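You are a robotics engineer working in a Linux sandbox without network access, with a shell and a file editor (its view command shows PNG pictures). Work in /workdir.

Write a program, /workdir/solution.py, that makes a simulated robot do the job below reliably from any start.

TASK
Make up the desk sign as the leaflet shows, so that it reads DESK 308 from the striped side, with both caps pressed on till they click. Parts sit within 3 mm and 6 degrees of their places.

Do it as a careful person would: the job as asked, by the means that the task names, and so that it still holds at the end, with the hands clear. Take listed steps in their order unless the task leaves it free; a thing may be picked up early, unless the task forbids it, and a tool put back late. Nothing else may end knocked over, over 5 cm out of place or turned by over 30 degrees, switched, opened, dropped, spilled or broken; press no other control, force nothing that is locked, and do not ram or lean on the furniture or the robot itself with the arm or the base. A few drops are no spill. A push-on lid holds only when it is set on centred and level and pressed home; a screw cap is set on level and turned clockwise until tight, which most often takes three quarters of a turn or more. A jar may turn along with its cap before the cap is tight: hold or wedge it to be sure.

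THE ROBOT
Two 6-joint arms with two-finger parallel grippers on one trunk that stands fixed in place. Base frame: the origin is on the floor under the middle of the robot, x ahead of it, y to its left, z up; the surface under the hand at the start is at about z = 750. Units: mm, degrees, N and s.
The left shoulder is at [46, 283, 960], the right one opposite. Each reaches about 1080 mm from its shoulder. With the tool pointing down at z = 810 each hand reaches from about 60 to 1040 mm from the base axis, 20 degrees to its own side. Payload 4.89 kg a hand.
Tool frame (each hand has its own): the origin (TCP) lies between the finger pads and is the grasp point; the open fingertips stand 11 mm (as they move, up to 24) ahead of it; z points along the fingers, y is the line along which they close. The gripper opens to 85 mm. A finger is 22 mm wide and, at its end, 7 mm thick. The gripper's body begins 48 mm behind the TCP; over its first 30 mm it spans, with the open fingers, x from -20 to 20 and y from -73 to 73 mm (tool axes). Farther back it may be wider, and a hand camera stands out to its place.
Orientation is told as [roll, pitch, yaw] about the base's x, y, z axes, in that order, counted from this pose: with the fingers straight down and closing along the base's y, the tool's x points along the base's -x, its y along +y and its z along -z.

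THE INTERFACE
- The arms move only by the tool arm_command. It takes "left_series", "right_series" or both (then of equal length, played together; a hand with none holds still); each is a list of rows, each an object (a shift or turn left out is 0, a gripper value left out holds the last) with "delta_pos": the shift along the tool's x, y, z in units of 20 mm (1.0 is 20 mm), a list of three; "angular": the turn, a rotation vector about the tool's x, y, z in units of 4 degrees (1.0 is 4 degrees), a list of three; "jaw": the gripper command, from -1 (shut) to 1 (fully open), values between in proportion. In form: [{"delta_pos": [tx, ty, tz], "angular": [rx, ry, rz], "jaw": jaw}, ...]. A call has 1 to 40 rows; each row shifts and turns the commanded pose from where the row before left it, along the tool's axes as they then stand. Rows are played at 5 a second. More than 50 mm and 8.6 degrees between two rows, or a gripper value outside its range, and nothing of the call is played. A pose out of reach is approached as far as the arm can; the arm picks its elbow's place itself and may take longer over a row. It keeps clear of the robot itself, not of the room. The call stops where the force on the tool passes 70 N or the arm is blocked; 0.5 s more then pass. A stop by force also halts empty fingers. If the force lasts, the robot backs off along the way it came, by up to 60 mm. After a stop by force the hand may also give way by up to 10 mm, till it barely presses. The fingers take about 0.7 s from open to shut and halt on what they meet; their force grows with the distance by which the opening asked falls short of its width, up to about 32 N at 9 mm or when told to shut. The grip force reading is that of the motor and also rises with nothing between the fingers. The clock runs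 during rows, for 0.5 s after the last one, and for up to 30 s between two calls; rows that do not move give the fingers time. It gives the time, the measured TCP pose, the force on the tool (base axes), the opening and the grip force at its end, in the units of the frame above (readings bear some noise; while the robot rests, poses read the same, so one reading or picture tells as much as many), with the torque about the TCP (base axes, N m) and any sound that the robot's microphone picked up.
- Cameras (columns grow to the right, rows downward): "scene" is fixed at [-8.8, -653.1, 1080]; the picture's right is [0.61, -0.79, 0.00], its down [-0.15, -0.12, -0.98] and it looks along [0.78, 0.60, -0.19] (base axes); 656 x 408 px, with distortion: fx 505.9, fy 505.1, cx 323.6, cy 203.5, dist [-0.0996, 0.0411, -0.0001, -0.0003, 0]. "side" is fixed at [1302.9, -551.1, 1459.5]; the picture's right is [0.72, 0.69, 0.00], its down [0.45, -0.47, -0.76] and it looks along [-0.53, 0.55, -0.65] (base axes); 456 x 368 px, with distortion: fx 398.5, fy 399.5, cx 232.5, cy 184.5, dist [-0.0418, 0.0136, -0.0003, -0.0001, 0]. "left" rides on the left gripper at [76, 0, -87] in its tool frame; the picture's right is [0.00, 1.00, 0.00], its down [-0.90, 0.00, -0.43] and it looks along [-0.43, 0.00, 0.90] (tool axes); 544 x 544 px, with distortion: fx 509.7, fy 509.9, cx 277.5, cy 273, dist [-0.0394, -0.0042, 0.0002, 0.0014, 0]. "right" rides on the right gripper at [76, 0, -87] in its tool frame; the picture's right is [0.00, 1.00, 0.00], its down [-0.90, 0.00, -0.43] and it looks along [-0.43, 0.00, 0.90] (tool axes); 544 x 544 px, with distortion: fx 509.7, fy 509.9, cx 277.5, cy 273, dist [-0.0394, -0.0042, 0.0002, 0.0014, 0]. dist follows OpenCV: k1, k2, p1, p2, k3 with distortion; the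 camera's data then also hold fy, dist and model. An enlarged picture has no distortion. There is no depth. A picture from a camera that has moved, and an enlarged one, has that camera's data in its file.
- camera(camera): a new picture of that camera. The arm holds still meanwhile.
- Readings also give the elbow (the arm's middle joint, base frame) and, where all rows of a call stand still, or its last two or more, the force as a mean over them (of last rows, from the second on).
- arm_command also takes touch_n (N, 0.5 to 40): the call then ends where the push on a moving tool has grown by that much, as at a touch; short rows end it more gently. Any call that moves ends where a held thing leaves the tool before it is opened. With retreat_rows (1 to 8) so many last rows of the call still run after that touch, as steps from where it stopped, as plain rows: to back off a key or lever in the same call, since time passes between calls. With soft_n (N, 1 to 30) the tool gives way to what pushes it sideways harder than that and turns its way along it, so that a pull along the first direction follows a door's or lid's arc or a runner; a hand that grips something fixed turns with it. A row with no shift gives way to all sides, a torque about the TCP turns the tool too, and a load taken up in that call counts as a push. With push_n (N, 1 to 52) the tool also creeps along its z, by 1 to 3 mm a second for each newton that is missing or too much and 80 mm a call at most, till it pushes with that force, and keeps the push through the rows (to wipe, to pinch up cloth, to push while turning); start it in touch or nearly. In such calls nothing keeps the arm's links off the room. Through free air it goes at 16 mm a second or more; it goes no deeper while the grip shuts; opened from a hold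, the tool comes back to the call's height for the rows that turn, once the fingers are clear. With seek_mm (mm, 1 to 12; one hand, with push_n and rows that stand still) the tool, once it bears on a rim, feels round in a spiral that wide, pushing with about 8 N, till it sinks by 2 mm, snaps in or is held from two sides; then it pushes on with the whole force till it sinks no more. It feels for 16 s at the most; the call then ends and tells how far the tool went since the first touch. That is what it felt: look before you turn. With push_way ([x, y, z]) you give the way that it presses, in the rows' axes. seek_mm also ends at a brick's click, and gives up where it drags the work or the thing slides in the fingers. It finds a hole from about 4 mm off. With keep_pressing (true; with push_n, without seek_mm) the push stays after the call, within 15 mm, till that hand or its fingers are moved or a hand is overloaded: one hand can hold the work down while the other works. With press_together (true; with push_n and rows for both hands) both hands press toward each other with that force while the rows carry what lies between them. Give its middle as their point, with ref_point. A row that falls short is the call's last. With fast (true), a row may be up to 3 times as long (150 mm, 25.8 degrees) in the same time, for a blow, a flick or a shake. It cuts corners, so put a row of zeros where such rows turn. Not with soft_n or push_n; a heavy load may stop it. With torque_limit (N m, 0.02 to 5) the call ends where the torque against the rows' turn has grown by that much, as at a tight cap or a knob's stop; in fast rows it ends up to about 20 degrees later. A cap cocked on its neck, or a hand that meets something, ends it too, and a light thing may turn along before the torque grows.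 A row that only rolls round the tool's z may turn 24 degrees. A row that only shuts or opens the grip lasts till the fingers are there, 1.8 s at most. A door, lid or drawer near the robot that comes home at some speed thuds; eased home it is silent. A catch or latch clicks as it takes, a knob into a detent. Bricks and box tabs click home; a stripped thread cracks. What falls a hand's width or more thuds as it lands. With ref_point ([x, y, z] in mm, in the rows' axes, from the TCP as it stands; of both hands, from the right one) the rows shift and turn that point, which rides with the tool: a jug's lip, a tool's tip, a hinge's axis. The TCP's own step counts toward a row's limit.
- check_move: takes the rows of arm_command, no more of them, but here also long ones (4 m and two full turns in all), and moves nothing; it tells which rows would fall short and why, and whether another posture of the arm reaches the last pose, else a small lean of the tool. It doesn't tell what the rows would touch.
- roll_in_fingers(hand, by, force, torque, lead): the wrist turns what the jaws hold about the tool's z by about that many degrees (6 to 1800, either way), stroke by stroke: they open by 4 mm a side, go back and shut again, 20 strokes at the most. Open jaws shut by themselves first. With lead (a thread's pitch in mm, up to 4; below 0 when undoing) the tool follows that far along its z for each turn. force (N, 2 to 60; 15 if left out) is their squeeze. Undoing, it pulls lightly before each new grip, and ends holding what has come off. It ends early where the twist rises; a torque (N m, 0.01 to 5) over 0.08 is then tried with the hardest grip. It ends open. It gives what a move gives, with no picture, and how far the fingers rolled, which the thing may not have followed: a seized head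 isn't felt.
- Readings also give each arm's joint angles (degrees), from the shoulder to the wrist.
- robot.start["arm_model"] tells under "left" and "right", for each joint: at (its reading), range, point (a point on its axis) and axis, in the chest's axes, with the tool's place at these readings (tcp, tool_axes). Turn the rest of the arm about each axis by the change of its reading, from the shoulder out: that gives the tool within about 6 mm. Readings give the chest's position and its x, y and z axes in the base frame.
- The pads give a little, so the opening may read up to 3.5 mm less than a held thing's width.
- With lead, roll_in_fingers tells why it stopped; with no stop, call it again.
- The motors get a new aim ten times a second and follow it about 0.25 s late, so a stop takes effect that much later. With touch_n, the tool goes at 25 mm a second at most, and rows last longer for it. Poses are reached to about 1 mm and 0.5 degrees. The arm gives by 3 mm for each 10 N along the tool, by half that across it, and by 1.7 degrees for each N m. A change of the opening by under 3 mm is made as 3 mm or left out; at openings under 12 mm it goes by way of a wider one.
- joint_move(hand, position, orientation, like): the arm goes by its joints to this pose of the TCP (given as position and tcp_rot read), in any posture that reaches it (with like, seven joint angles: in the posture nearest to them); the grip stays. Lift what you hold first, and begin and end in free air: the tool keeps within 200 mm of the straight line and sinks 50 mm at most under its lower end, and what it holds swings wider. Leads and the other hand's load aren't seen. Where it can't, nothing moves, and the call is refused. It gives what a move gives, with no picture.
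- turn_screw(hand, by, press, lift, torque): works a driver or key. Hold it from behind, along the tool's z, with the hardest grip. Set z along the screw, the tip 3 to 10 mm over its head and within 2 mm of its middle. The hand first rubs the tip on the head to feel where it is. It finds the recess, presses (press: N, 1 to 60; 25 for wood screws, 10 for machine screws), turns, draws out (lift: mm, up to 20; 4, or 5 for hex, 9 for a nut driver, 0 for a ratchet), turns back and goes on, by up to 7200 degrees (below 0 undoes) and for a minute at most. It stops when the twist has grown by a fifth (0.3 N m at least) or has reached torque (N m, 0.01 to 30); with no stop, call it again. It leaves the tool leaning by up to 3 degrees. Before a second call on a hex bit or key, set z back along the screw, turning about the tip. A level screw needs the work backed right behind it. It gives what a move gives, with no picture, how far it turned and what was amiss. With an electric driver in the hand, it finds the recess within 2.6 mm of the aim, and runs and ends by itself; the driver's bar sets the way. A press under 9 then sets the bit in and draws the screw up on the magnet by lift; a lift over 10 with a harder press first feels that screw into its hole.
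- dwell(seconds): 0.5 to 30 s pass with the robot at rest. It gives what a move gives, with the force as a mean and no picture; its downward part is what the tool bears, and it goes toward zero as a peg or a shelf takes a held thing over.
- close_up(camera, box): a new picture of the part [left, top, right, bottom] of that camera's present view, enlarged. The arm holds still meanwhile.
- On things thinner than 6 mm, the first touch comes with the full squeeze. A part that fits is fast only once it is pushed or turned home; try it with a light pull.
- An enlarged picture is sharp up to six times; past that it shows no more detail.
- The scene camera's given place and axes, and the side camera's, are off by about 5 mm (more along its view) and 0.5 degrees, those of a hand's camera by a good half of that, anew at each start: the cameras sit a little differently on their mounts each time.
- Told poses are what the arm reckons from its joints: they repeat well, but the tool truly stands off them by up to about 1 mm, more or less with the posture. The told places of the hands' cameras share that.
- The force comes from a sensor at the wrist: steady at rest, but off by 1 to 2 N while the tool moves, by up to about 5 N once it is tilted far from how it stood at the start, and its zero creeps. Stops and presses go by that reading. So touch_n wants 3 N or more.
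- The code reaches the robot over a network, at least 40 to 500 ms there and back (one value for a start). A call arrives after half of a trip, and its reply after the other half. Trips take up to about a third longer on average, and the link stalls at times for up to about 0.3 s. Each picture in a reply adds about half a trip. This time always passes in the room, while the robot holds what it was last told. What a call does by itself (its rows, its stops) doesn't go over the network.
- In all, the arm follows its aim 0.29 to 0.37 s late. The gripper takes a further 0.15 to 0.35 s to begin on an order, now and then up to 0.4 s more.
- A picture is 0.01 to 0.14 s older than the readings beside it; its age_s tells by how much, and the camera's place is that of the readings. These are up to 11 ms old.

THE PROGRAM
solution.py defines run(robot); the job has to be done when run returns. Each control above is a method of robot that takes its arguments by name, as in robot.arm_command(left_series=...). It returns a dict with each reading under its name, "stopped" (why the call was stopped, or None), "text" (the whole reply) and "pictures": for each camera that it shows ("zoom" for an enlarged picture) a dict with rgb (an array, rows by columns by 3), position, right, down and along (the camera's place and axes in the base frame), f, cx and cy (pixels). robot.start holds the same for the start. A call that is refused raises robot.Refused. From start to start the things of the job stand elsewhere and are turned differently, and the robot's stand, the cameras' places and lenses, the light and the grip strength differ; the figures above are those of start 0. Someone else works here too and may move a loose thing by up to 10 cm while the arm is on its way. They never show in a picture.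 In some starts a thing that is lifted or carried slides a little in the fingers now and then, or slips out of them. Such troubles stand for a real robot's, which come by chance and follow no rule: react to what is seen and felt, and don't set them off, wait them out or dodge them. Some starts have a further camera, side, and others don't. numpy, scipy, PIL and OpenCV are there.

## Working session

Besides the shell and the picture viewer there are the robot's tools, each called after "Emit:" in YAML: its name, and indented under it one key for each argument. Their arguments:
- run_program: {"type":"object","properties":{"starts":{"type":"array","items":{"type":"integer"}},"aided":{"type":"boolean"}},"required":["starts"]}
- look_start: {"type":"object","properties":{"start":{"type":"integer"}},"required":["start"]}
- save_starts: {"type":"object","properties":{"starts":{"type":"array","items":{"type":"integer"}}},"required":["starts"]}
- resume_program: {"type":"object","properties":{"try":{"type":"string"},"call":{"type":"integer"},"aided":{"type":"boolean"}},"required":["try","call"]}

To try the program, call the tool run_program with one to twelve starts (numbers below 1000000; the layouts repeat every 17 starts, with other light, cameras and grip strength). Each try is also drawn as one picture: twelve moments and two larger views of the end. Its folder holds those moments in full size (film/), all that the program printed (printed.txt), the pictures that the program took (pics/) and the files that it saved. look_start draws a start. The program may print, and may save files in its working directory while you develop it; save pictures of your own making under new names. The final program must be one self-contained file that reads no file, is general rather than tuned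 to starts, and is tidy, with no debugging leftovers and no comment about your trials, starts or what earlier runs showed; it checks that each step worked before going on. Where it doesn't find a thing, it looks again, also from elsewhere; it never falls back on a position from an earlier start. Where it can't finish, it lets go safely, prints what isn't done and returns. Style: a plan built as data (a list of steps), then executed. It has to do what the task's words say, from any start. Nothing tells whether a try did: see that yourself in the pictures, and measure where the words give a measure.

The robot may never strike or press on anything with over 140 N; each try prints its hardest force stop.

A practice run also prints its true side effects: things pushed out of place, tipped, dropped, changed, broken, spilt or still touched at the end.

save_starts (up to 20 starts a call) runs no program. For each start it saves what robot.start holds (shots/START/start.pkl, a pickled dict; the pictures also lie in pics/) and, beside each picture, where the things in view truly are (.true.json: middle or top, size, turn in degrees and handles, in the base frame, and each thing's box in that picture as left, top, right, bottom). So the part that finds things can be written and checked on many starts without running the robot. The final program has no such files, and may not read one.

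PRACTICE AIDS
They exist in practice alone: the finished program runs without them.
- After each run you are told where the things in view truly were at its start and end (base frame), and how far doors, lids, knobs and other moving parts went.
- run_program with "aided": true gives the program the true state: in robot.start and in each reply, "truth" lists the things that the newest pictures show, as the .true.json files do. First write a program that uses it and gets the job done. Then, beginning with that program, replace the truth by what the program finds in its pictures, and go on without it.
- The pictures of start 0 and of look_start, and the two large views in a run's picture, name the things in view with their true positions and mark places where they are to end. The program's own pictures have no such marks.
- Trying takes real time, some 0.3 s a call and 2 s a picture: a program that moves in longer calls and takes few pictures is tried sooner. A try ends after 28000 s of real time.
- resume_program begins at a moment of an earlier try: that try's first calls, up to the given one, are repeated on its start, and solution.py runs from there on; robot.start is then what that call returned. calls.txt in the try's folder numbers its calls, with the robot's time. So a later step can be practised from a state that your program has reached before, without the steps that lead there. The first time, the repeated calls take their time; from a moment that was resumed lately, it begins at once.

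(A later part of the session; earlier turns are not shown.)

Emit:
run_program:
  starts: [149,150,151,152,153,154,155,156,157,158,159,160]

```text
start 149: the program ran to its end; ended at 694 s after 308 calls; force stops 0; side effects: none; picture: runs/040_start149/film.png
truly, at the start (base frame, mm): sign stand middle [890.0, -44.0, 795.0], turned 91.0 degrees; word tile middle [874.0, -367.0, 784.0], turned -94.0 degrees; number three tile middle [869.0, -442.0, 784.0], turned -94.0 degrees; number zero tile middle [835.0, 139.0, 784.0], turned -92.0 degrees; number eight tile middle [839.0, 249.0, 784.0], turned -92.0 degrees; top rail middle [683.0, -3.0, 757.0], turned -93.0 degrees; post cap middle [783.0, -117.0, 758.0], turned 51.0 degrees; post cap middle [774.0, 28.0, 758.0], turned -90.0 degrees; number six tile middle [879.0, -292.0, 784.0], turned -94.0 degrees; slotted block middle [874.0, -367.0, 759.0], turned -94.0 degrees; number five tile middle [837.0, 194.0, 784.0], turned -92.0 degrees; slotted block middle [837.0, 194.0, 759.0], turned -92.0 degrees
truly, at the end (base frame, mm): sign stand middle [890.0, -44.0, 795.0], turned 91.0 degrees; word tile middle [892.0, -102.0, 794.0], turned 91.0 degrees; number three tile middle [890.0, -40.0, 794.0], turned 91.0 degrees; number zero tile middle [889.0, -1.0, 794.0], turned 91.0 degrees; number eight tile middle [888.0, 39.0, 794.0], turned 91.0 degrees; top rail middle [890.0, -44.0, 825.0], turned -89.0 degrees; post cap middle [893.0, -154.0, 840.0], turned 53.0 degrees; post cap middle [887.0, 66.0, 840.0], turned -88.0 degrees
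The sign is made up.

start 150: the program ran to its end; ended at 738 s after 338 calls; force stops 0; side effects: none; picture: runs/040_start150/film.png
truly, at the start (base frame, mm): sign stand middle [852.0, 34.0, 795.0], turned 53.0 degrees; word tile middle [908.0, -292.0, 784.0], turned -94.0 degrees; number three tile middle [903.0, -367.0, 784.0], turned -94.0 degrees; number zero tile middle [809.0, 222.0, 784.0], turned -121.0 degrees; number eight tile middle [866.0, 316.0, 784.0], turned -121.0 degrees; top rail middle [638.0, 47.0, 757.0], turned 61.0 degrees; post cap middle [780.0, -132.0, 758.0], turned -89.0 degrees; post cap middle [936.0, -153.0, 758.0], turned 97.0 degrees; number five tile middle [837.0, 269.0, 784.0], turned -121.0 degrees; slotted block middle [837.0, 269.0, 759.0], turned -121.0 degrees; slotted block middle [908.0, -292.0, 759.0], turned -94.0 degrees; number six tile middle [914.0, -217.0, 784.0], turned -94.0 degrees
truly, at the end (base frame, mm): sign stand middle [852.0, 34.0, 795.0], turned 53.0 degrees; word tile middle [816.0, -13.0, 794.0], turned 53.0 degrees; number three tile middle [855.0, 37.0, 794.0], turned 52.0 degrees; number zero tile middle [878.0, 68.0, 794.0], turned 53.0 degrees; number eight tile middle [901.0, 99.0, 794.0], turned 53.0 degrees; top rail middle [851.0, 33.0, 825.0], turned 53.0 degrees; post cap middle [785.0, -54.0, 840.0], turned -97.0 degrees; post cap middle [918.0, 121.0, 840.0], turned 149.0 degrees
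the top rail on the posts: the rail did not come between the fingers
The sign is made up.

start 151: the program ran to its end; ended at 841 s after 343 calls; force stops 0; side effects: none; picture: runs/040_start151/film.png
truly, at the start (base frame, mm): sign stand middle [869.0, -198.0, 795.0], turned -173.0 degrees; word tile middle [659.0, -345.0, 784.0], turned -93.0 degrees; number three tile middle [655.0, -420.0, 784.0], turned -93.0 degrees; number zero tile middle [876.0, 21.0, 784.0], turned -52.0 degrees; number eight tile middle [809.0, 109.0, 784.0], turned -52.0 degrees; top rail middle [632.0, -21.0, 757.0], turned 67.0 degrees; post cap middle [792.0, -52.0, 758.0], turned 134.0 degrees; post cap middle [767.0, -341.0, 758.0], turned -131.0 degrees; slotted block middle [659.0, -345.0, 759.0], turned -93.0 degrees; number six tile middle [663.0, -270.0, 784.0], turned -93.0 degrees; number five tile middle [843.0, 65.0, 784.0], turned -52.0 degrees; slotted block middle [843.0, 65.0, 759.0], turned -52.0 degrees
truly, at the end (base frame, mm): sign stand middle [869.0, -198.0, 795.0], turned -173.0 degrees; word tile middle [927.0, -191.0, 794.0], turned -173.0 degrees; number three tile middle [865.0, -199.0, 794.0], turned -173.0 degrees; number zero tile middle [826.0, -204.0, 794.0], turned -173.0 degrees; number eight tile middle [788.0, -209.0, 794.0], turned -173.0 degrees; top rail middle [869.0, -198.0, 825.0], turned 7.0 degrees; post cap middle [978.0, -184.0, 840.0], turned 111.0 degrees; post cap middle [760.0, -212.0, 840.0], turned -124.0 degrees
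The sign is made up.

start 152: the program ran to its end; ended at 587 s after 282 calls; force stops 0; side effects: none; picture: runs/040_start152/film.png
truly, at the start (base frame, mm): sign stand middle [676.0, 7.0, 795.0], turned 64.0 degrees; word tile middle [793.0, -310.0, 784.0], turned -55.0 degrees; number three tile middle [836.0, -371.0, 784.0], turned -55.0 degrees; number zero tile middle [878.0, 162.0, 784.0], turned -61.0 degrees; number eight tile middle [825.0, 258.0, 784.0], turned -61.0 degrees; top rail middle [955.0, 196.0, 757.0], turned 98.0 degrees; post cap middle [913.0, -224.0, 758.0], turned 89.0 degrees; post cap middle [864.0, -81.0, 758.0], turned 179.0 degrees; number six tile middle [750.0, -248.0, 784.0], turned -55.0 degrees; slotted block middle [793.0, -310.0, 759.0], turned -55.0 degrees; number five tile middle [852.0, 210.0, 784.0], turned -61.0 degrees; slotted block middle [852.0, 210.0, 759.0], turned -61.0 degrees
truly, at the end (base frame, mm): sign stand middle [676.0, 7.0, 795.0], turned 64.0 degrees; word tile middle [651.0, -45.0, 794.0], turned 64.0 degrees; number three tile middle [678.0, 11.0, 794.0], turned 64.0 degrees; number zero tile middle [695.0, 46.0, 794.0], turned 64.0 degrees; number eight tile middle [712.0, 82.0, 794.0], turned 64.0 degrees; top rail middle [676.0, 8.0, 825.0], turned -116.0 degrees; post cap middle [724.0, 106.0, 840.0], turned 122.0 degrees; post cap middle [628.0, -92.0, 840.0], turned -177.0 degrees
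The sign is made up.

start 153: the program ran to its end; ended at 597 s after 285 calls; force stops 0; side effects: none; picture: runs/040_start153/film.png
truly, at the start (base frame, mm): sign stand middle [661.0, 11.0, 795.0], turned -131.0 degrees; word tile middle [944.0, -287.0, 784.0], turned -101.0 degrees; number three tile middle [930.0, -361.0, 784.0], turned -101.0 degrees; number zero tile middle [834.0, 150.0, 784.0], turned -106.0 degrees; number eight tile middle [865.0, 256.0, 784.0], turned -106.0 degrees; top rail middle [705.0, -308.0, 757.0], turned 66.0 degrees; post cap middle [847.0, 1.0, 758.0], turned -76.0 degrees; post cap middle [820.0, -116.0, 758.0], turned -11.0 degrees; number five tile middle [849.0, 203.0, 784.0], turned -106.0 degrees; slotted block middle [849.0, 203.0, 759.0], turned -106.0 degrees
truly, at the end (base frame, mm): sign stand middle [661.0, 11.0, 795.0], turned -131.0 degrees; word tile middle [699.0, 55.0, 794.0], turned -131.0 degrees; number three tile middle [658.0, 7.0, 794.0], turned -131.0 degrees; number zero tile middle [633.0, -22.0, 794.0], turned -131.0 degrees; number eight tile middle [607.0, -52.0, 794.0], turned -131.0 degrees; top rail middle [661.0, 11.0, 825.0], turned 50.0 degrees; post cap middle [732.0, 94.0, 840.0], turned -56.0 degrees; post cap middle [589.0, -73.0, 840.0], turned 8.0 degrees
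The sign is made up.

start 154: the program ran to its end; ended at 585 s after 288 calls; force stops 0; side effects: none; picture: runs/040_start154/film.png
truly, at the start (base frame, mm): sign stand middle [527.0, -291.0, 795.0], turned -68.0 degrees; word tile middle [891.0, -411.0, 784.0], turned -104.0 degrees; number three tile middle [873.0, -484.0, 784.0], turned -104.0 degrees; number zero tile middle [630.0, 113.0, 784.0], turned -116.0 degrees; number eight tile middle [678.0, 212.0, 784.0], turned -116.0 degrees; top rail middle [795.0, 7.0, 757.0], turned -120.0 degrees; post cap middle [777.0, -195.0, 758.0], turned 0.0 degrees; post cap middle [843.0, -198.0, 758.0], turned 122.0 degrees; number five tile middle [654.0, 163.0, 784.0], turned -116.0 degrees; slotted block middle [654.0, 163.0, 759.0], turned -116.0 degrees
truly, at the end (base frame, mm): sign stand middle [527.0, -291.0, 795.0], turned -68.0 degrees; word tile middle [505.0, -237.0, 794.0], turned -68.0 degrees; number three tile middle [529.0, -295.0, 794.0], turned -68.0 degrees; number zero tile middle [544.0, -331.0, 794.0], turned -67.0 degrees; number eight tile middle [558.0, -367.0, 794.0], turned -68.0 degrees; top rail middle [527.0, -291.0, 825.0], turned 112.0 degrees; post cap middle [485.0, -189.0, 840.0], turned 22.0 degrees; post cap middle [569.0, -392.0, 840.0], turned 115.0 degrees
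The sign is made up.

start 155: the program ran to its end; ended at 568 s after 294 calls; force stops 0; side effects: none; picture: runs/040_start155/film.png
truly, at the start (base frame, mm): sign stand middle [780.0, -69.0, 795.0], turned 46.0 degrees; word tile middle [910.0, -317.0, 784.0], turned -75.0 degrees; number three tile middle [929.0, -390.0, 784.0], turned -75.0 degrees; number zero tile middle [820.0, 181.0, 784.0], turned -105.0 degrees; number eight tile middle [849.0, 287.0, 784.0], turned -105.0 degrees; top rail middle [944.0, -42.0, 757.0], turned -92.0 degrees; post cap middle [783.0, -315.0, 758.0], turned 81.0 degrees; post cap middle [1097.0, -206.0, 758.0], turned -174.0 degrees; number five tile middle [835.0, 234.0, 784.0], turned -105.0 degrees; slotted block middle [835.0, 234.0, 759.0], turned -105.0 degrees; number six tile middle [890.0, -245.0, 784.0], turned -75.0 degrees; slotted block middle [910.0, -317.0, 759.0], turned -75.0 degrees
truly, at the end (base frame, mm): sign stand middle [780.0, -68.0, 795.0], turned 46.0 degrees; word tile middle [739.0, -110.0, 794.0], turned 46.0 degrees; number three tile middle [783.0, -65.0, 794.0], turned 46.0 degrees; number zero tile middle [811.0, -37.0, 794.0], turned 46.0 degrees; number eight tile middle [838.0, -9.0, 794.0], turned 46.0 degrees; top rail middle [780.0, -68.0, 825.0], turned -134.0 degrees; post cap middle [703.0, -147.0, 840.0], turned 97.0 degrees; post cap middle [857.0, 11.0, 840.0], turned -158.0 degrees
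The sign is made up.

start 156: the program ran to its end; ended at 1372 s after 533 calls; force stops 0; side effects: none; picture: runs/040_start156/film.png
truly, at the start (base frame, mm): sign stand middle [844.0, -119.0, 795.0], turned -71.0 degrees; word tile middle [709.0, -394.0, 784.0], turned -92.0 degrees; number three tile middle [705.0, -469.0, 784.0], turned -92.0 degrees; number zero tile middle [830.0, 152.0, 784.0], turned -58.0 degrees; number eight tile middle [771.0, 245.0, 784.0], turned -58.0 degrees; top rail middle [646.0, -25.0, 757.0], turned -122.0 degrees; post cap middle [887.0, -282.0, 758.0], turned -146.0 degrees; post cap middle [547.0, -195.0, 758.0], turned -132.0 degrees; number six tile middle [712.0, -319.0, 784.0], turned -92.0 degrees; number five tile middle [801.0, 198.0, 784.0], turned -58.0 degrees; slotted block middle [709.0, -394.0, 759.0], turned -92.0 degrees; slotted block middle [801.0, 198.0, 759.0], turned -58.0 degrees
truly, at the end (base frame, mm): sign stand middle [844.0, -119.0, 795.0], turned -71.0 degrees; word tile middle [825.0, -64.0, 794.0], turned -72.0 degrees; number three tile middle [845.0, -123.0, 794.0], turned -71.0 degrees; number zero tile middle [858.0, -160.0, 794.0], turned -71.0 degrees; number eight tile middle [870.0, -197.0, 794.0], turned -71.0 degrees; top rail middle [844.0, -119.0, 825.0], turned 109.0 degrees; post cap middle [879.0, -223.0, 840.0], turned 132.0 degrees; post cap middle [809.0, -15.0, 840.0], turned -113.0 degrees
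the top rail on the posts: the rail slipped out of the fingers
the left cap pressed on: the cap did not come between the fingers
the left cap pressed on: the cap slipped out of the fingers
The sign is made up.

start 157: the program ran to its end; ended at 1337 s after 629 calls; force stops 0; side effects: none; picture: runs/040_start157/film.png
truly, at the start (base frame, mm): sign stand middle [891.0, 24.0, 795.0], turned 110.0 degrees; word tile middle [932.0, -282.0, 784.0], turned -107.0 degrees; number three tile middle [910.0, -353.0, 784.0], turned -107.0 degrees; number zero tile middle [893.0, 223.0, 784.0], turned -77.0 degrees; number eight tile middle [869.0, 330.0, 784.0], turned -77.0 degrees; top rail middle [688.0, 16.0, 757.0], turned -111.0 degrees; post cap middle [800.0, -341.0, 758.0], turned -28.0 degrees; post cap middle [728.0, -132.0, 758.0], turned 118.0 degrees; slotted block middle [932.0, -282.0, 759.0], turned -107.0 degrees; number six tile middle [954.0, -210.0, 784.0], turned -107.0 degrees
truly, at the end (base frame, mm): sign stand middle [891.0, 24.0, 795.0], turned 110.0 degrees; word tile middle [911.0, -31.0, 794.0], turned 110.0 degrees; number three tile middle [890.0, 28.0, 794.0], turned 110.0 degrees; number zero tile middle [876.0, 65.0, 794.0], turned 110.0 degrees; number eight tile middle [863.0, 101.0, 794.0], turned 110.0 degrees; top rail middle [891.0, 24.0, 825.0], turned -70.0 degrees; post cap middle [854.0, 127.0, 840.0], turned 77.0 degrees; post cap middle [929.0, -79.0, 840.0], turned 138.0 degrees
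the 0 tile in its slot: the 0 tile slipped out of the fingers
the top rail on the posts: the rail slipped out of the fingers
the right cap pressed on: the cap slipped out of the fingers
the right cap pressed on: the cap slipped out of the fingers
The sign is made up.

start 158: the program ran to its end; ended at 777 s after 393 calls; force stops 0; side effects: none; picture: runs/040_start158/film.png
truly, at the start (base frame, mm): sign stand middle [846.0, 34.0, 795.0], turned -1.0 degrees; word tile middle [854.0, -263.0, 784.0], turned -74.0 degrees; number three tile middle [875.0, -335.0, 784.0], turned -74.0 degrees; number zero tile middle [708.0, 206.0, 784.0], turned -122.0 degrees; number eight tile middle [766.0, 300.0, 784.0], turned -122.0 degrees; top rail middle [769.0, -57.0, 757.0], turned 2.0 degrees; post cap middle [942.0, -179.0, 758.0], turned 71.0 degrees; post cap middle [776.0, -295.0, 758.0], turned 74.0 degrees; number six tile middle [833.0, -191.0, 784.0], turned -74.0 degrees; slotted block middle [854.0, -263.0, 759.0], turned -74.0 degrees; number five tile middle [737.0, 253.0, 784.0], turned -122.0 degrees; slotted block middle [737.0, 253.0, 759.0], turned -122.0 degrees
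truly, at the end (base frame, mm): sign stand middle [846.0, 34.0, 795.0], turned -1.0 degrees; word tile middle [788.0, 35.0, 794.0], turned -1.0 degrees; number three tile middle [851.0, 34.0, 794.0], turned -1.0 degrees; number zero tile middle [890.0, 33.0, 794.0], turned -1.0 degrees; number eight tile middle [928.0, 32.0, 794.0], turned -1.0 degrees; top rail middle [846.0, 33.0, 825.0], turned -1.0 degrees; post cap middle [736.0, 36.0, 840.0], turned 100.0 degrees; post cap middle [956.0, 31.0, 840.0], turned 103.0 degrees
the left cap pressed on: the cap is not in its place
The sign is made up.

start 159: the program ran to its end; ended at 594 s after 290 calls; force stops 0; side effects: none; picture: runs/040_start159/film.png
truly, at the start (base frame, mm): sign stand middle [651.0, 32.0, 795.0], turned 120.0 degrees; word tile middle [806.0, -273.0, 784.0], turned -75.0 degrees; number three tile middle [825.0, -346.0, 784.0], turned -75.0 degrees; number zero tile middle [880.0, 147.0, 784.0], turned -103.0 degrees; number eight tile middle [904.0, 254.0, 784.0], turned -103.0 degrees; top rail middle [810.0, 301.0, 757.0], turned -96.0 degrees; post cap middle [687.0, -337.0, 758.0], turned 82.0 degrees; post cap middle [662.0, -170.0, 758.0], turned -131.0 degrees; slotted block middle [806.0, -273.0, 759.0], turned -75.0 degrees; number six tile middle [787.0, -200.0, 784.0], turned -75.0 degrees; number five tile middle [892.0, 200.0, 784.0], turned -103.0 degrees; slotted block middle [892.0, 200.0, 759.0], turned -103.0 degrees
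truly, at the end (base frame, mm): sign stand middle [651.0, 32.0, 795.0], turned 120.0 degrees; word tile middle [680.0, -18.0, 794.0], turned 120.0 degrees; number three tile middle [649.0, 36.0, 794.0], turned 120.0 degrees; number zero tile middle [629.0, 70.0, 794.0], turned 120.0 degrees; number eight tile middle [610.0, 104.0, 794.0], turned 120.0 degrees; top rail middle [651.0, 33.0, 825.0], turned 120.0 degrees; post cap middle [596.0, 128.0, 840.0], turned 111.0 degrees; post cap middle [706.0, -63.0, 840.0], turned -131.0 degrees
The sign is made up.

start 160: the program ran to its end; ended at 604 s after 295 calls; force stops 0; side effects: none; picture: runs/040_start160/film.png
truly, at the start (base frame, mm): sign stand middle [885.0, -77.0, 795.0], turned -168.0 degrees; word tile middle [869.0, -293.0, 784.0], turned -68.0 degrees; number three tile middle [896.0, -362.0, 784.0], turned -68.0 degrees; number zero tile middle [793.0, 260.0, 784.0], turned -122.0 degrees; number eight tile middle [850.0, 354.0, 784.0], turned -122.0 degrees; top rail middle [582.0, -18.0, 757.0], turned 102.0 degrees; post cap middle [713.0, -284.0, 758.0], turned -15.0 degrees; post cap middle [704.0, 61.0, 758.0], turned -28.0 degrees; number five tile middle [822.0, 307.0, 784.0], turned -122.0 degrees
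truly, at the end (base frame, mm): sign stand middle [885.0, -77.0, 795.0], turned -168.0 degrees; word tile middle [942.0, -65.0, 794.0], turned -168.0 degrees; number three tile middle [880.0, -78.0, 794.0], turned -168.0 degrees; number zero tile middle [843.0, -86.0, 794.0], turned -168.0 degrees; number eight tile middle [805.0, -94.0, 794.0], turned -168.0 degrees; top rail middle [885.0, -77.0, 825.0], turned 12.0 degrees; post cap middle [777.0, -100.0, 840.0], turned -3.0 degrees; post cap middle [993.0, -54.0, 840.0], turned -47.0 degrees
The sign is made up.
```

```bash
cd /workdir && cat dev/verify.py; python3 dev/verify.py <<'EOF'
149:890 -44 795 91;892 -102 794 91;890 -40 794 91;889 -1 794 91;888 39 794 91;890 -44 825 -89;893 -154 840 53;887 66 840 -88
150:852 34 795 53;816 -13 794 53;855 37 794 52;878 68 794 53;901 99 794 53;851 33 825 53;785 -54 840 -97;918 121 840 149
151:869 -198 795 -173;927 -191 794 -173;865 -199 794 -173;826 -204 794 -173;788 -209 794 -173;869 -198 825 7;978 -184 840 111;760 -212 840 -124
152:676 7 795 64;651 -45 794 64;678 11 794 64;695 46 794 64;712 82 794 64;676 8 825 -116;724 106 840 122;628 -92 840 -177
153:661 11 795 -131;699 55 794 -131;658 7 794 -131;633 -22 794 -131;607 -52 794 -131;661 11 825 50;732 94 840 -56;589 -73 840 8
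154:527 -291 795 -68;505 -237 794 -68;529 -295 794 -68;544 -331 794 -67;558 -367 794 -68;527 -291 825 112;485 -189 840 22;569 -392 840 115
155:780 -68 795 46;739 -110 794 46;783 -65 794 46;811 -37 794 46;838 -9 794 46;780 -68 825 -134;703 -147 840 97;857 11 840 -158
156:844 -119 795 -71;825 -64 794 -72;845 -123 794 -71;858 -160 794 -71;870 -197 794 -71;844 -119 825 109;879 -223 840 132;809 -15 840 -113
157:891 24 795 110;911 -31 794 110;890 28 794 110;876 65 794 110;863 101 794 110;891 24 825 -70;854 127 840 77;929 -79 840 138
158:846 34 795 -1;788 35 794 -1;851 34 794 -1;890 33 794 -1;928 32 794 -1;846 33 825 -1;736 36 840 100;956 31 840 103
159:651 32 795 120;680 -18 794 120;649 36 794 120;629 70 794 120;610 104 794 120;651 33 825 120;596 128 840 111;706 -63 840 -131
160:885 -77 795 -168;942 -65 794 -168;880 -78 794 -168;843 -86 794 -168;805 -94 794 -168;885 -77 825 12;777 -100 840 -3;993 -54 840 -47
EOF
cat runs/040_start156/printed.txt; ls runs/040_start156 | head
```

```text
import sys, numpy as np
seats=[(-58.2,0,-1),(4.6,0,-1),(43.4,0,-1),(82.2,0,-1),(0,0,30),(110,0,45),(110,0,45)]
for line in sys.stdin:
    if not line.strip(): continue
    n,rest=line.split(':'); rows=[list(map(float,r.split())) for r in rest.split(';')]
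    s=rows[0]; a=np.radians(s[3]); R=np.array([[np.cos(a),np.sin(a),0],[-np.sin(a),np.cos(a),0],[0,0,1]])
    d=[];t=[]
    for i,(r,seat) in enumerate(zip(rows[1:],seats)):
        p=R@(np.array(r[:3])-s[:3])
        if i>4: p[0]=abs(p[0])
        d.append(np.linalg.norm(p-seat))
        if i<4: t.append(abs((r[3]-s[3]+180)%360-180))
        if i==4: t.append(abs((r[3]-s[3]+90)%180-90))
    print(n,'worst mm %.1f  deg %.0f'%(max(d),max(t)),np.round(d,1))
149 worst mm 1.1  deg 0 [1.  0.6 0.5 1.  0.  1.1 1.1]
150 worst mm 1.4  deg 1 [1.1 0.7 0.7 0.8 1.4 0.8 0.9]
151 worst mm 1.1  deg 0 [0.3 0.7 0.7 1.1 0.  0.6 0.6]
152 worst mm 1.1  deg 0 [0.6 0.1 0.  1.1 1.  0.3 0.3]
153 worst mm 1.2  deg 1 [0.2 0.5 0.5 1.  0.  1.2 1. ]
154 worst mm 1.3  deg 1 [0.2 0.4 0.8 0.3 0.  0.8 1.3]
155 worst mm 0.9  deg 0 [0.6 0.4 0.9 0.9 0.  0.6 0.6]
156 worst mm 0.8  deg 1 [0.1 0.6 0.1 0.8 0.  0.8 0.8]
157 worst mm 0.7  deg 0 [0.3 0.7 0.3 0.3 0.  0.7 0.5]
158 worst mm 1.1  deg 0 [0.2 0.4 0.7 0.6 1.  0.1 1.1]
159 worst mm 1.0  deg 0 [0.4 0.3 0.5 0.8 1.  0.7 0.3]
160 worst mm 0.5  deg 0 [0.1 0.5 0.5 0.4 0.  0.4 0.4]
the top rail on the posts: the rail slipped out of the fingers
the left cap pressed on: the cap did not come between the fingers
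the left cap pressed on: the cap slipped out of the fingers
The sign is made up.
calls.txt
film
film.png
pics
printed.txt
solution.py
```

View /workdir/runs/040_start157/film.png

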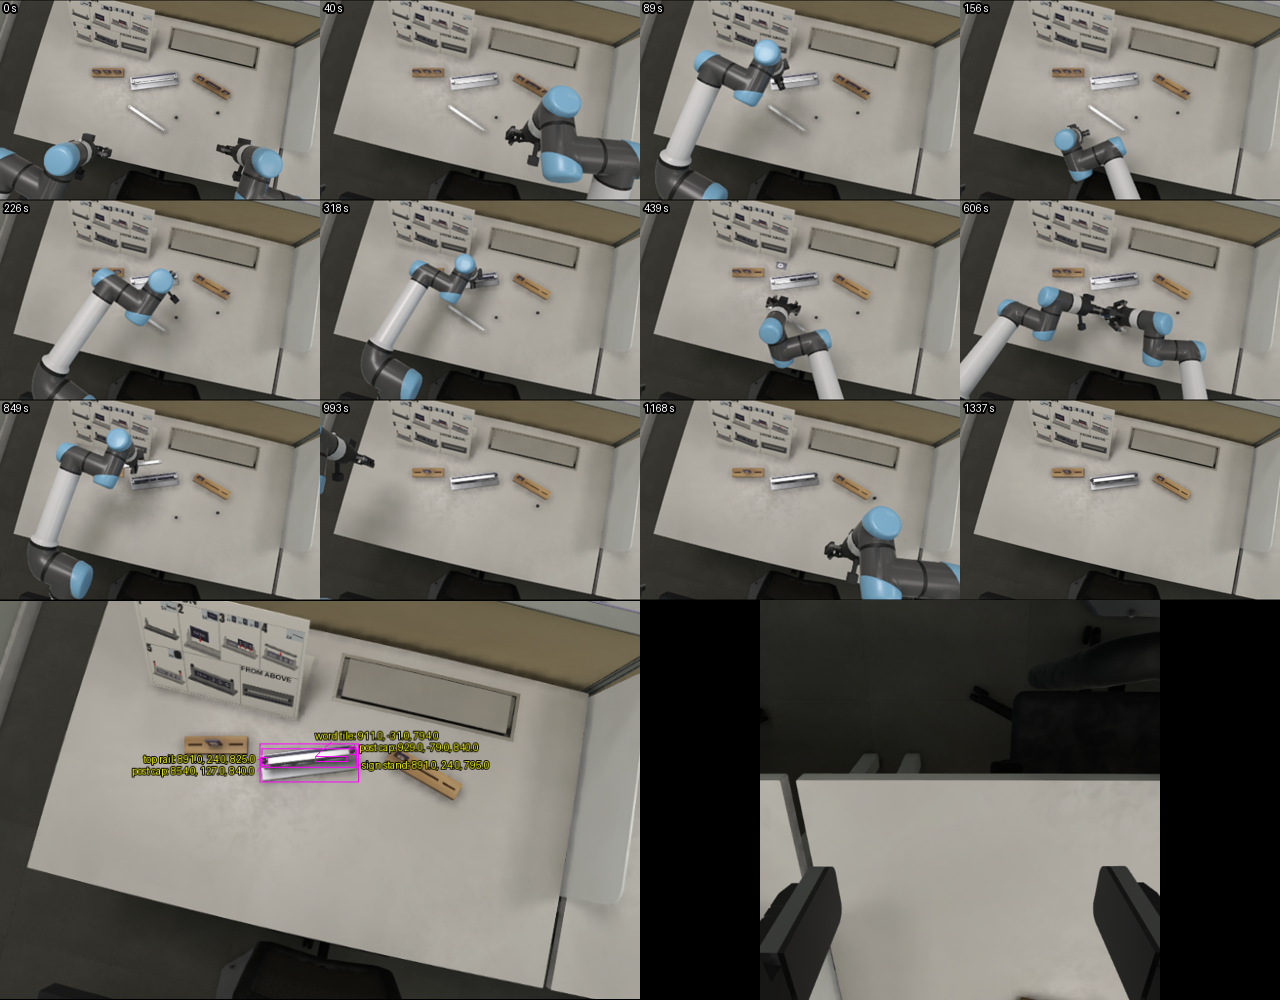

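```bash
cd /workdir && cp solution.py final_candidate_v8.py && rm -rf src_v8 && cp -r src src_v8 && md5sum solution.py && sed -n 225,300p runs/040_start158/calls.txt | cut -c1-170
```

```text
0f6fc95fc89330978dcbd44f470d3b2b  solution.py
225 444.5 s arm_command
226 445.6 s arm_command
227 448.9 s arm_command
228 450.0 s arm_command
229 451.9 s arm_command
230 453.8 s arm_command
231 453.8 s close_up
232 455.3 s arm_command
233 459.1 s arm_command
234 460.4 s arm_command
235 461.7 s arm_command
236 462.9 s arm_command
237 464.6 s arm_command
238 467.4 s arm_command
239 468.8 s arm_command
240 470.2 s arm_command
241 471.9 s arm_command
242 474.0 s arm_command
243 476.9 s arm_command
244 478.5 s arm_command
245 478.6 s close_up
246 481.7 s arm_command
247 481.7 s close_up
248 487.8 s arm_command
249 493.5 s arm_command
250 493.6 s close_up
251 496.0 s arm_command
252 496.1 s close_up
253 498.5 s arm_command
254 498.6 s close_up
255 503.7 s arm_command
256 508.6 s arm_command
257 510.1 s arm_command
258 510.1 s close_up
259 515.1 s arm_command
260 517.9 s arm_command
261 518.8 s arm_command
262 518.8 s close_up
263 520.2 s arm_command
264 522.0 s arm_command
265 524.3 s arm_command
266 524.4 s close_up
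267 526.4 s arm_command
268 527.6 s arm_command
269 528.9 s arm_command
270 533.6 s arm_command
271 535.2 s arm_command
272 536.5 s arm_command
273 538.6 s arm_command
274 541.3 s arm_command
275 543.1 s arm_command
276 543.2 s close_up
277 546.3 s arm_command
278 546.3 s close_up
279 552.4 s arm_command
280 557.5 s arm_command
281 557.5 s close_up
282 560.7 s arm_command
283 560.7 s close_up
284 563.0 s arm_command
285 563.1 s close_up
286 565.8 s arm_command
287 567.2 s arm_command
288 567.3 s close_up
289 570.5 s arm_command
290 573.3 s arm_command
291 574.2 s arm_command
292 574.2 s close_up
293 575.8 s arm_command
294 577.6 s arm_command
295 581.1 s arm_command
296 581.2 s close_up
297 582.9 s arm_command
298 584.1 s arm_command
299 585.4 s arm_command
300 587.3 s arm_command
```

Emit:
run_program:
  starts: [161,162,163,164,165,166,167,168,169,170,171,172]

```text
start 161: the program ran to its end; ended at 601 s after 289 calls; force stops 0; side effects: none; picture: runs/041_start161/film.png
truly, at the start (base frame, mm): sign stand middle [816.0, -11.0, 795.0], turned -140.0 degrees; word tile middle [902.0, -271.0, 784.0], turned -93.0 degrees; number three tile middle [898.0, -345.0, 784.0], turned -93.0 degrees; number zero tile middle [894.0, 227.0, 784.0], turned -73.0 degrees; number eight tile middle [863.0, 333.0, 784.0], turned -73.0 degrees; top rail middle [768.0, 332.0, 757.0], turned 76.0 degrees; post cap middle [789.0, -410.0, 758.0], turned -170.0 degrees; post cap middle [839.0, -350.0, 758.0], turned 0.0 degrees; slotted block middle [902.0, -271.0, 759.0], turned -93.0 degrees; number six tile middle [906.0, -196.0, 784.0], turned -93.0 degrees; number five tile middle [878.0, 280.0, 784.0], turned -73.0 degrees; slotted block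 middle [878.0, 280.0, 759.0], turned -73.0 degrees
truly, at the end (base frame, mm): sign stand middle [816.0, -11.0, 795.0], turned -140.0 degrees; word tile middle [861.0, 26.0, 794.0], turned -140.0 degrees; number three tile middle [812.0, -14.0, 794.0], turned -140.0 degrees; number zero tile middle [783.0, -39.0, 794.0], turned -140.0 degrees; number eight tile middle [753.0, -64.0, 794.0], turned -140.0 degrees; top rail middle [816.0, -11.0, 825.0], turned 40.0 degrees; post cap middle [731.0, -82.0, 840.0], turned -160.0 degrees; post cap middle [900.0, 59.0, 840.0], turned 40.0 degrees
The sign is made up.

start 162: the program ran to its end; ended at 933 s after 450 calls; force stops 0; side effects: none; picture: runs/041_start162/film.png
truly, at the start (base frame, mm): sign stand middle [850.0, -61.0, 795.0], turned -171.0 degrees; word tile middle [851.0, -251.0, 784.0], turned -99.0 degrees; number three tile middle [839.0, -325.0, 784.0], turned -99.0 degrees; number zero tile middle [804.0, 253.0, 784.0], turned -103.0 degrees; number eight tile middle [829.0, 360.0, 784.0], turned -103.0 degrees; top rail middle [646.0, 69.0, 757.0], turned 7.0 degrees; post cap middle [960.0, -222.0, 758.0], turned -144.0 degrees; post cap middle [678.0, -267.0, 758.0], turned 7.0 degrees; number five tile middle [816.0, 306.0, 784.0], turned -103.0 degrees; slotted block middle [816.0, 306.0, 759.0], turned -103.0 degrees; slotted block middle [851.0, -251.0, 759.0], turned -99.0 degrees; number six tile middle [862.0, -177.0, 784.0], turned -99.0 degrees
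truly, at the end (base frame, mm): sign stand middle [850.0, -61.0, 795.0], turned -171.0 degrees; word tile middle [907.0, -52.0, 794.0], turned -171.0 degrees; number three tile middle [845.0, -61.0, 794.0], turned -172.0 degrees; number zero tile middle [807.0, -67.0, 794.0], turned -171.0 degrees; number eight tile middle [769.0, -73.0, 794.0], turned -171.0 degrees; top rail middle [850.0, -61.0, 825.0], turned 9.0 degrees; post cap middle [958.0, -44.0, 840.0], turned -137.0 degrees; post cap middle [741.0, -77.0, 840.0], turned 12.0 degrees
the 3 tile in its slot: the 3 tile slipped out of the fingers
the 3 tile in its slot: the 3 tile did not come between the fingers
the right cap pressed on: the cap did not come between the fingers
The sign is made up.

start 163: the program ran to its end; ended at 1029 s after 474 calls; force stops 0; side effects: none; picture: runs/041_start163/film.png
truly, at the start (base frame, mm): sign stand middle [709.0, 86.0, 795.0], turned 95.0 degrees; word tile middle [939.0, -255.0, 784.0], turned -51.0 degrees; number three tile middle [986.0, -314.0, 784.0], turned -51.0 degrees; number zero tile middle [915.0, 277.0, 784.0], turned -113.0 degrees; number eight tile middle [958.0, 379.0, 784.0], turned -113.0 degrees; top rail middle [795.0, 277.0, 757.0], turned -86.0 degrees; post cap middle [827.0, -106.0, 758.0], turned 162.0 degrees; post cap middle [726.0, -145.0, 758.0], turned -53.0 degrees; number six tile middle [892.0, -197.0, 784.0], turned -51.0 degrees
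truly, at the end (base frame, mm): sign stand middle [636.0, 43.0, 795.0], turned 87.0 degrees; word tile middle [632.0, -15.0, 794.0], turned 87.0 degrees; number three tile middle [636.0, 48.0, 794.0], turned 87.0 degrees; number zero tile middle [638.0, 87.0, 794.0], turned 87.0 degrees; number eight tile middle [640.0, 126.0, 794.0], turned 87.0 degrees; top rail middle [635.0, 43.0, 825.0], turned -93.0 degrees; post cap middle [642.0, 153.0, 840.0], turned -167.0 degrees; post cap middle [629.0, -66.0, 840.0], turned -57.0 degrees
the DESK tile in its slot: the stand was not seen clearly
the top rail on the posts: the rail slipped out of the fingers
the top rail on the posts: the left arm was stopped on its way
The sign is made up.

start 164: the program ran to its end; ended at 561 s after 288 calls; force stops 0; side effects: none; picture: runs/041_start164/film.png
truly, at the start (base frame, mm): sign stand middle [696.0, 112.0, 795.0], turned -106.0 degrees; word tile middle [862.0, -269.0, 784.0], turned -57.0 degrees; number three tile middle [903.0, -331.0, 784.0], turned -57.0 degrees; number zero tile middle [835.0, 157.0, 784.0], turned -103.0 degrees; number eight tile middle [859.0, 265.0, 784.0], turned -103.0 degrees; top rail middle [654.0, -179.0, 757.0], turned 136.0 degrees; post cap middle [751.0, -340.0, 758.0], turned 137.0 degrees; post cap middle [792.0, -424.0, 758.0], turned 97.0 degrees; number five tile middle [847.0, 211.0, 784.0], turned -103.0 degrees; number six tile middle [821.0, -206.0, 784.0], turned -57.0 degrees; slotted block middle [847.0, 211.0, 759.0], turned -103.0 degrees; slotted block middle [862.0, -269.0, 759.0], turned -57.0 degrees
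truly, at the end (base frame, mm): sign stand middle [696.0, 112.0, 795.0], turned -106.0 degrees; word tile middle [713.0, 168.0, 794.0], turned -106.0 degrees; number three tile middle [695.0, 108.0, 794.0], turned -106.0 degrees; number zero tile middle [684.0, 71.0, 794.0], turned -106.0 degrees; number eight tile middle [673.0, 34.0, 794.0], turned -106.0 degrees; top rail middle [696.0, 112.0, 825.0], turned -106.0 degrees; post cap middle [727.0, 218.0, 840.0], turned -175.0 degrees; post cap middle [665.0, 7.0, 840.0], turned 111.0 degrees
The sign is made up.

start 165: the program ran to its end; ended at 1026 s after 486 calls; force stops 0; side effects: none; picture: runs/041_start165/film.png
truly, at the start (base frame, mm): sign stand middle [837.0, 37.0, 795.0], turned -179.0 degrees; word tile middle [827.0, -223.0, 784.0], turned -109.0 degrees; number three tile middle [803.0, -294.0, 784.0], turned -109.0 degrees; number zero tile middle [814.0, 309.0, 784.0], turned -114.0 degrees; number eight tile middle [858.0, 410.0, 784.0], turned -114.0 degrees; top rail middle [667.0, 88.0, 757.0], turned 92.0 degrees; post cap middle [1019.0, -133.0, 758.0], turned 84.0 degrees; post cap middle [729.0, -146.0, 758.0], turned -52.0 degrees; number five tile middle [836.0, 359.0, 784.0], turned -114.0 degrees; slotted block middle [836.0, 359.0, 759.0], turned -114.0 degrees; slotted block middle [827.0, -223.0, 759.0], turned -109.0 degrees; number six tile middle [851.0, -152.0, 784.0], turned -109.0 degrees
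truly, at the end (base frame, mm): sign stand middle [837.0, 37.0, 795.0], turned -179.0 degrees; word tile middle [895.0, 38.0, 794.0], turned -179.0 degrees; number three tile middle [832.0, 37.0, 794.0], turned -179.0 degrees; number zero tile middle [793.0, 37.0, 794.0], turned -179.0 degrees; number eight tile middle [754.0, 36.0, 794.0], turned -179.0 degrees; top rail middle [837.0, 37.0, 825.0], turned -179.0 degrees; post cap middle [947.0, 38.0, 840.0], turned 85.0 degrees; post cap middle [727.0, 36.0, 840.0], turned -51.0 degrees
the 3 tile in its slot: the 3 tile slipped out of the fingers
the 0 tile in its slot: the 0 tile slipped out of the fingers
The sign is made up.

start 166: the program ran to its end; ended at 748 s after 370 calls; force stops 0; side effects: none; picture: runs/041_start166/film.png
truly, at the start (base frame, mm): sign stand middle [890.0, -44.0, 795.0], turned 92.0 degrees; word tile middle [874.0, -366.0, 784.0], turned -94.0 degrees; number three tile middle [869.0, -441.0, 784.0], turned -94.0 degrees; number zero tile middle [835.0, 139.0, 784.0], turned -92.0 degrees; number eight tile middle [839.0, 249.0, 784.0], turned -92.0 degrees; top rail middle [683.0, -3.0, 757.0], turned -93.0 degrees; post cap middle [783.0, -117.0, 758.0], turned 51.0 degrees; post cap middle [774.0, 28.0, 758.0], turned -90.0 degrees; number five tile middle [837.0, 194.0, 784.0], turned -92.0 degrees; slotted block middle [837.0, 194.0, 759.0], turned -92.0 degrees; number six tile middle [879.0, -292.0, 784.0], turned -94.0 degrees; slotted block middle [874.0, -366.0, 759.0], turned -94.0 degrees
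truly, at the end (base frame, mm): sign stand middle [890.0, -44.0, 795.0], turned 92.0 degrees; word tile middle [892.0, -102.0, 794.0], turned 92.0 degrees; number three tile middle [890.0, -39.0, 794.0], turned 92.0 degrees; number zero tile middle [889.0, -1.0, 794.0], turned 91.0 degrees; number eight tile middle [888.0, 38.0, 794.0], turned 92.0 degrees; top rail middle [890.0, -44.0, 825.0], turned -89.0 degrees; post cap middle [893.0, -154.0, 840.0], turned 62.0 degrees; post cap middle [887.0, 66.0, 840.0], turned -88.0 degrees
the DESK tile in its slot: the DESK tile slipped out of the fingers
The sign is made up.

start 167: the program ran to its end; ended at 1121 s after 516 calls; force stops 0; side effects: none; picture: runs/041_start167/film.png
truly, at the start (base frame, mm): sign stand middle [852.0, 34.0, 795.0], turned 53.0 degrees; word tile middle [908.0, -292.0, 784.0], turned -94.0 degrees; number three tile middle [903.0, -367.0, 784.0], turned -94.0 degrees; number zero tile middle [809.0, 222.0, 784.0], turned -121.0 degrees; number eight tile middle [866.0, 316.0, 784.0], turned -121.0 degrees; top rail middle [638.0, 47.0, 757.0], turned 61.0 degrees; post cap middle [780.0, -132.0, 758.0], turned -89.0 degrees; post cap middle [936.0, -153.0, 758.0], turned 97.0 degrees; number five tile middle [837.0, 269.0, 784.0], turned -121.0 degrees; slotted block middle [837.0, 269.0, 759.0], turned -121.0 degrees; number six tile middle [914.0, -217.0, 784.0], turned -94.0 degrees; slotted block middle [908.0, -292.0, 759.0], turned -94.0 degrees
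truly, at the end (base frame, mm): sign stand middle [852.0, 34.0, 795.0], turned 53.0 degrees; word tile middle [816.0, -13.0, 794.0], turned 53.0 degrees; number three tile middle [855.0, 37.0, 794.0], turned 53.0 degrees; number zero tile middle [878.0, 68.0, 794.0], turned 53.0 degrees; number eight tile middle [901.0, 99.0, 794.0], turned 53.0 degrees; top rail middle [852.0, 33.0, 825.0], turned 53.0 degrees; post cap middle [785.0, -54.0, 840.0], turned -97.0 degrees; post cap middle [918.0, 121.0, 840.0], turned 150.0 degrees
the 3 tile in its slot: the 3 tile slipped out of the fingers
the 3 tile in its slot: the tile slipped out of the fingers
the top rail on the posts: the rail did not come between the fingers
The sign is made up.

start 168: the program ran to its end; ended at 745 s after 337 calls; force stops 0; side effects: none; picture: runs/041_start168/film.png
truly, at the start (base frame, mm): sign stand middle [869.0, -198.0, 795.0], turned -173.0 degrees; word tile middle [660.0, -345.0, 784.0], turned -93.0 degrees; number three tile middle [656.0, -420.0, 784.0], turned -93.0 degrees; number zero tile middle [876.0, 22.0, 784.0], turned -52.0 degrees; number eight tile middle [809.0, 109.0, 784.0], turned -52.0 degrees; top rail middle [632.0, -21.0, 757.0], turned 67.0 degrees; post cap middle [792.0, -52.0, 758.0], turned 134.0 degrees; post cap middle [768.0, -340.0, 758.0], turned -131.0 degrees; number six tile middle [663.0, -270.0, 784.0], turned -93.0 degrees; slotted block middle [660.0, -345.0, 759.0], turned -93.0 degrees; number five tile middle [843.0, 65.0, 784.0], turned -52.0 degrees; slotted block middle [843.0, 65.0, 759.0], turned -52.0 degrees
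truly, at the end (base frame, mm): sign stand middle [869.0, -198.0, 795.0], turned -173.0 degrees; word tile middle [927.0, -191.0, 794.0], turned -173.0 degrees; number three tile middle [865.0, -199.0, 794.0], turned -173.0 degrees; number zero tile middle [826.0, -203.0, 794.0], turned -173.0 degrees; number eight tile middle [788.0, -209.0, 794.0], turned -173.0 degrees; top rail middle [869.0, -198.0, 825.0], turned 7.0 degrees; post cap middle [978.0, -184.0, 840.0], turned 111.0 degrees; post cap middle [760.0, -212.0, 840.0], turned -124.0 degrees
The sign is made up.

start 169: the program ran to its end; ended at 563 s after 280 calls; force stops 0; side effects: none; picture: runs/041_start169/film.png
truly, at the start (base frame, mm): sign stand middle [676.0, 7.0, 795.0], turned 64.0 degrees; word tile middle [793.0, -310.0, 784.0], turned -55.0 degrees; number three tile middle [836.0, -371.0, 784.0], turned -55.0 degrees; number zero tile middle [878.0, 162.0, 784.0], turned -61.0 degrees; number eight tile middle [825.0, 258.0, 784.0], turned -61.0 degrees; top rail middle [955.0, 196.0, 757.0], turned 98.0 degrees; post cap middle [913.0, -224.0, 758.0], turned 89.0 degrees; post cap middle [864.0, -81.0, 758.0], turned 179.0 degrees; number six tile middle [750.0, -248.0, 784.0], turned -55.0 degrees; slotted block middle [793.0, -310.0, 759.0], turned -55.0 degrees; number five tile middle [852.0, 210.0, 784.0], turned -61.0 degrees; slotted block middle [852.0, 210.0, 759.0], turned -61.0 degrees
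truly, at the end (base frame, mm): sign stand middle [676.0, 7.0, 795.0], turned 64.0 degrees; word tile middle [651.0, -45.0, 794.0], turned 64.0 degrees; number three tile middle [678.0, 11.0, 794.0], turned 64.0 degrees; number zero tile middle [695.0, 46.0, 794.0], turned 64.0 degrees; number eight tile middle [712.0, 81.0, 794.0], turned 64.0 degrees; top rail middle [676.0, 7.0, 825.0], turned -116.0 degrees; post cap middle [724.0, 106.0, 840.0], turned 123.0 degrees; post cap middle [628.0, -92.0, 840.0], turned -177.0 degrees
The sign is made up.

start 170: the program ran to its end; ended at 752 s after 345 calls; force stops 0; side effects: none; picture: runs/041_start170/film.png
truly, at the start (base frame, mm): sign stand middle [661.0, 11.0, 795.0], turned -131.0 degrees; word tile middle [944.0, -287.0, 784.0], turned -101.0 degrees; number three tile middle [930.0, -361.0, 784.0], turned -101.0 degrees; number zero tile middle [834.0, 150.0, 784.0], turned -106.0 degrees; number eight tile middle [865.0, 256.0, 784.0], turned -106.0 degrees; top rail middle [705.0, -308.0, 757.0], turned 66.0 degrees; post cap middle [847.0, 1.0, 758.0], turned -76.0 degrees; post cap middle [820.0, -116.0, 758.0], turned -11.0 degrees; number five tile middle [849.0, 203.0, 784.0], turned -106.0 degrees; slotted block middle [849.0, 203.0, 759.0], turned -106.0 degrees
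truly, at the end (base frame, mm): sign stand middle [661.0, 11.0, 795.0], turned -131.0 degrees; word tile middle [699.0, 55.0, 794.0], turned -130.0 degrees; number three tile middle [658.0, 7.0, 794.0], turned -131.0 degrees; number zero tile middle [633.0, -22.0, 794.0], turned -131.0 degrees; number eight tile middle [607.0, -52.0, 794.0], turned -131.0 degrees; top rail middle [661.0, 11.0, 825.0], turned 49.0 degrees; post cap middle [732.0, 94.0, 840.0], turned -23.0 degrees; post cap middle [589.0, -73.0, 840.0], turned 9.0 degrees
the left cap pressed on: the cap slipped out of the fingers
The sign is made up.

start 171: the program ran to its end; ended at 990 s after 483 calls; force stops 0; side effects: none; picture: runs/041_start171/film.png
truly, at the start (base frame, mm): sign stand middle [527.0, -291.0, 795.0], turned -68.0 degrees; word tile middle [891.0, -411.0, 784.0], turned -104.0 degrees; number three tile middle [873.0, -484.0, 784.0], turned -104.0 degrees; number zero tile middle [630.0, 113.0, 784.0], turned -116.0 degrees; number eight tile middle [678.0, 212.0, 784.0], turned -116.0 degrees; top rail middle [795.0, 7.0, 757.0], turned -120.0 degrees; post cap middle [777.0, -195.0, 758.0], turned 0.0 degrees; post cap middle [843.0, -198.0, 758.0], turned 122.0 degrees; number five tile middle [654.0, 163.0, 784.0], turned -116.0 degrees; slotted block middle [654.0, 163.0, 759.0], turned -116.0 degrees
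truly, at the end (base frame, mm): sign stand middle [527.0, -291.0, 795.0], turned -68.0 degrees; word tile middle [505.0, -237.0, 794.0], turned -68.0 degrees; number three tile middle [528.0, -295.0, 794.0], turned -67.0 degrees; number zero tile middle [543.0, -331.0, 794.0], turned -68.0 degrees; number eight tile middle [558.0, -366.0, 794.0], turned -68.0 degrees; top rail middle [527.0, -290.0, 825.0], turned 112.0 degrees; post cap middle [485.0, -189.0, 840.0], turned 23.0 degrees; post cap middle [569.0, -392.0, 840.0], turned 105.0 degrees
the 3 tile in its slot: the 3 tile slipped out of the fingers
the top rail on the posts: the rail slipped out of the fingers
the right cap pressed on: the cap did not come between the fingers
The sign is made up.

start 172: the program ran to its end; ended at 624 s after 304 calls; force stops 0; side effects: none; picture: runs/041_start172/film.png
truly, at the start (base frame, mm): sign stand middle [780.0, -69.0, 795.0], turned 46.0 degrees; word tile middle [910.0, -317.0, 784.0], turned -75.0 degrees; number three tile middle [929.0, -390.0, 784.0], turned -75.0 degrees; number zero tile middle [820.0, 181.0, 784.0], turned -105.0 degrees; number eight tile middle [849.0, 287.0, 784.0], turned -105.0 degrees; top rail middle [944.0, -42.0, 757.0], turned -92.0 degrees; post cap middle [783.0, -315.0, 758.0], turned 81.0 degrees; post cap middle [1097.0, -206.0, 758.0], turned -174.0 degrees; number five tile middle [835.0, 234.0, 784.0], turned -105.0 degrees; number six tile middle [890.0, -245.0, 784.0], turned -75.0 degrees; slotted block middle [835.0, 234.0, 759.0], turned -105.0 degrees; slotted block middle [910.0, -317.0, 759.0], turned -75.0 degrees
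truly, at the end (base frame, mm): sign stand middle [780.0, -68.0, 795.0], turned 46.0 degrees; word tile middle [740.0, -110.0, 794.0], turned 46.0 degrees; number three tile middle [784.0, -65.0, 794.0], turned 46.0 degrees; number zero tile middle [810.0, -38.0, 794.0], turned 46.0 degrees; number eight tile middle [837.0, -10.0, 794.0], turned 46.0 degrees; top rail middle [780.0, -68.0, 825.0], turned -134.0 degrees; post cap middle [704.0, -147.0, 840.0], turned 98.0 degrees; post cap middle [857.0, 11.0, 840.0], turned -158.0 degrees
The sign is made up.
```

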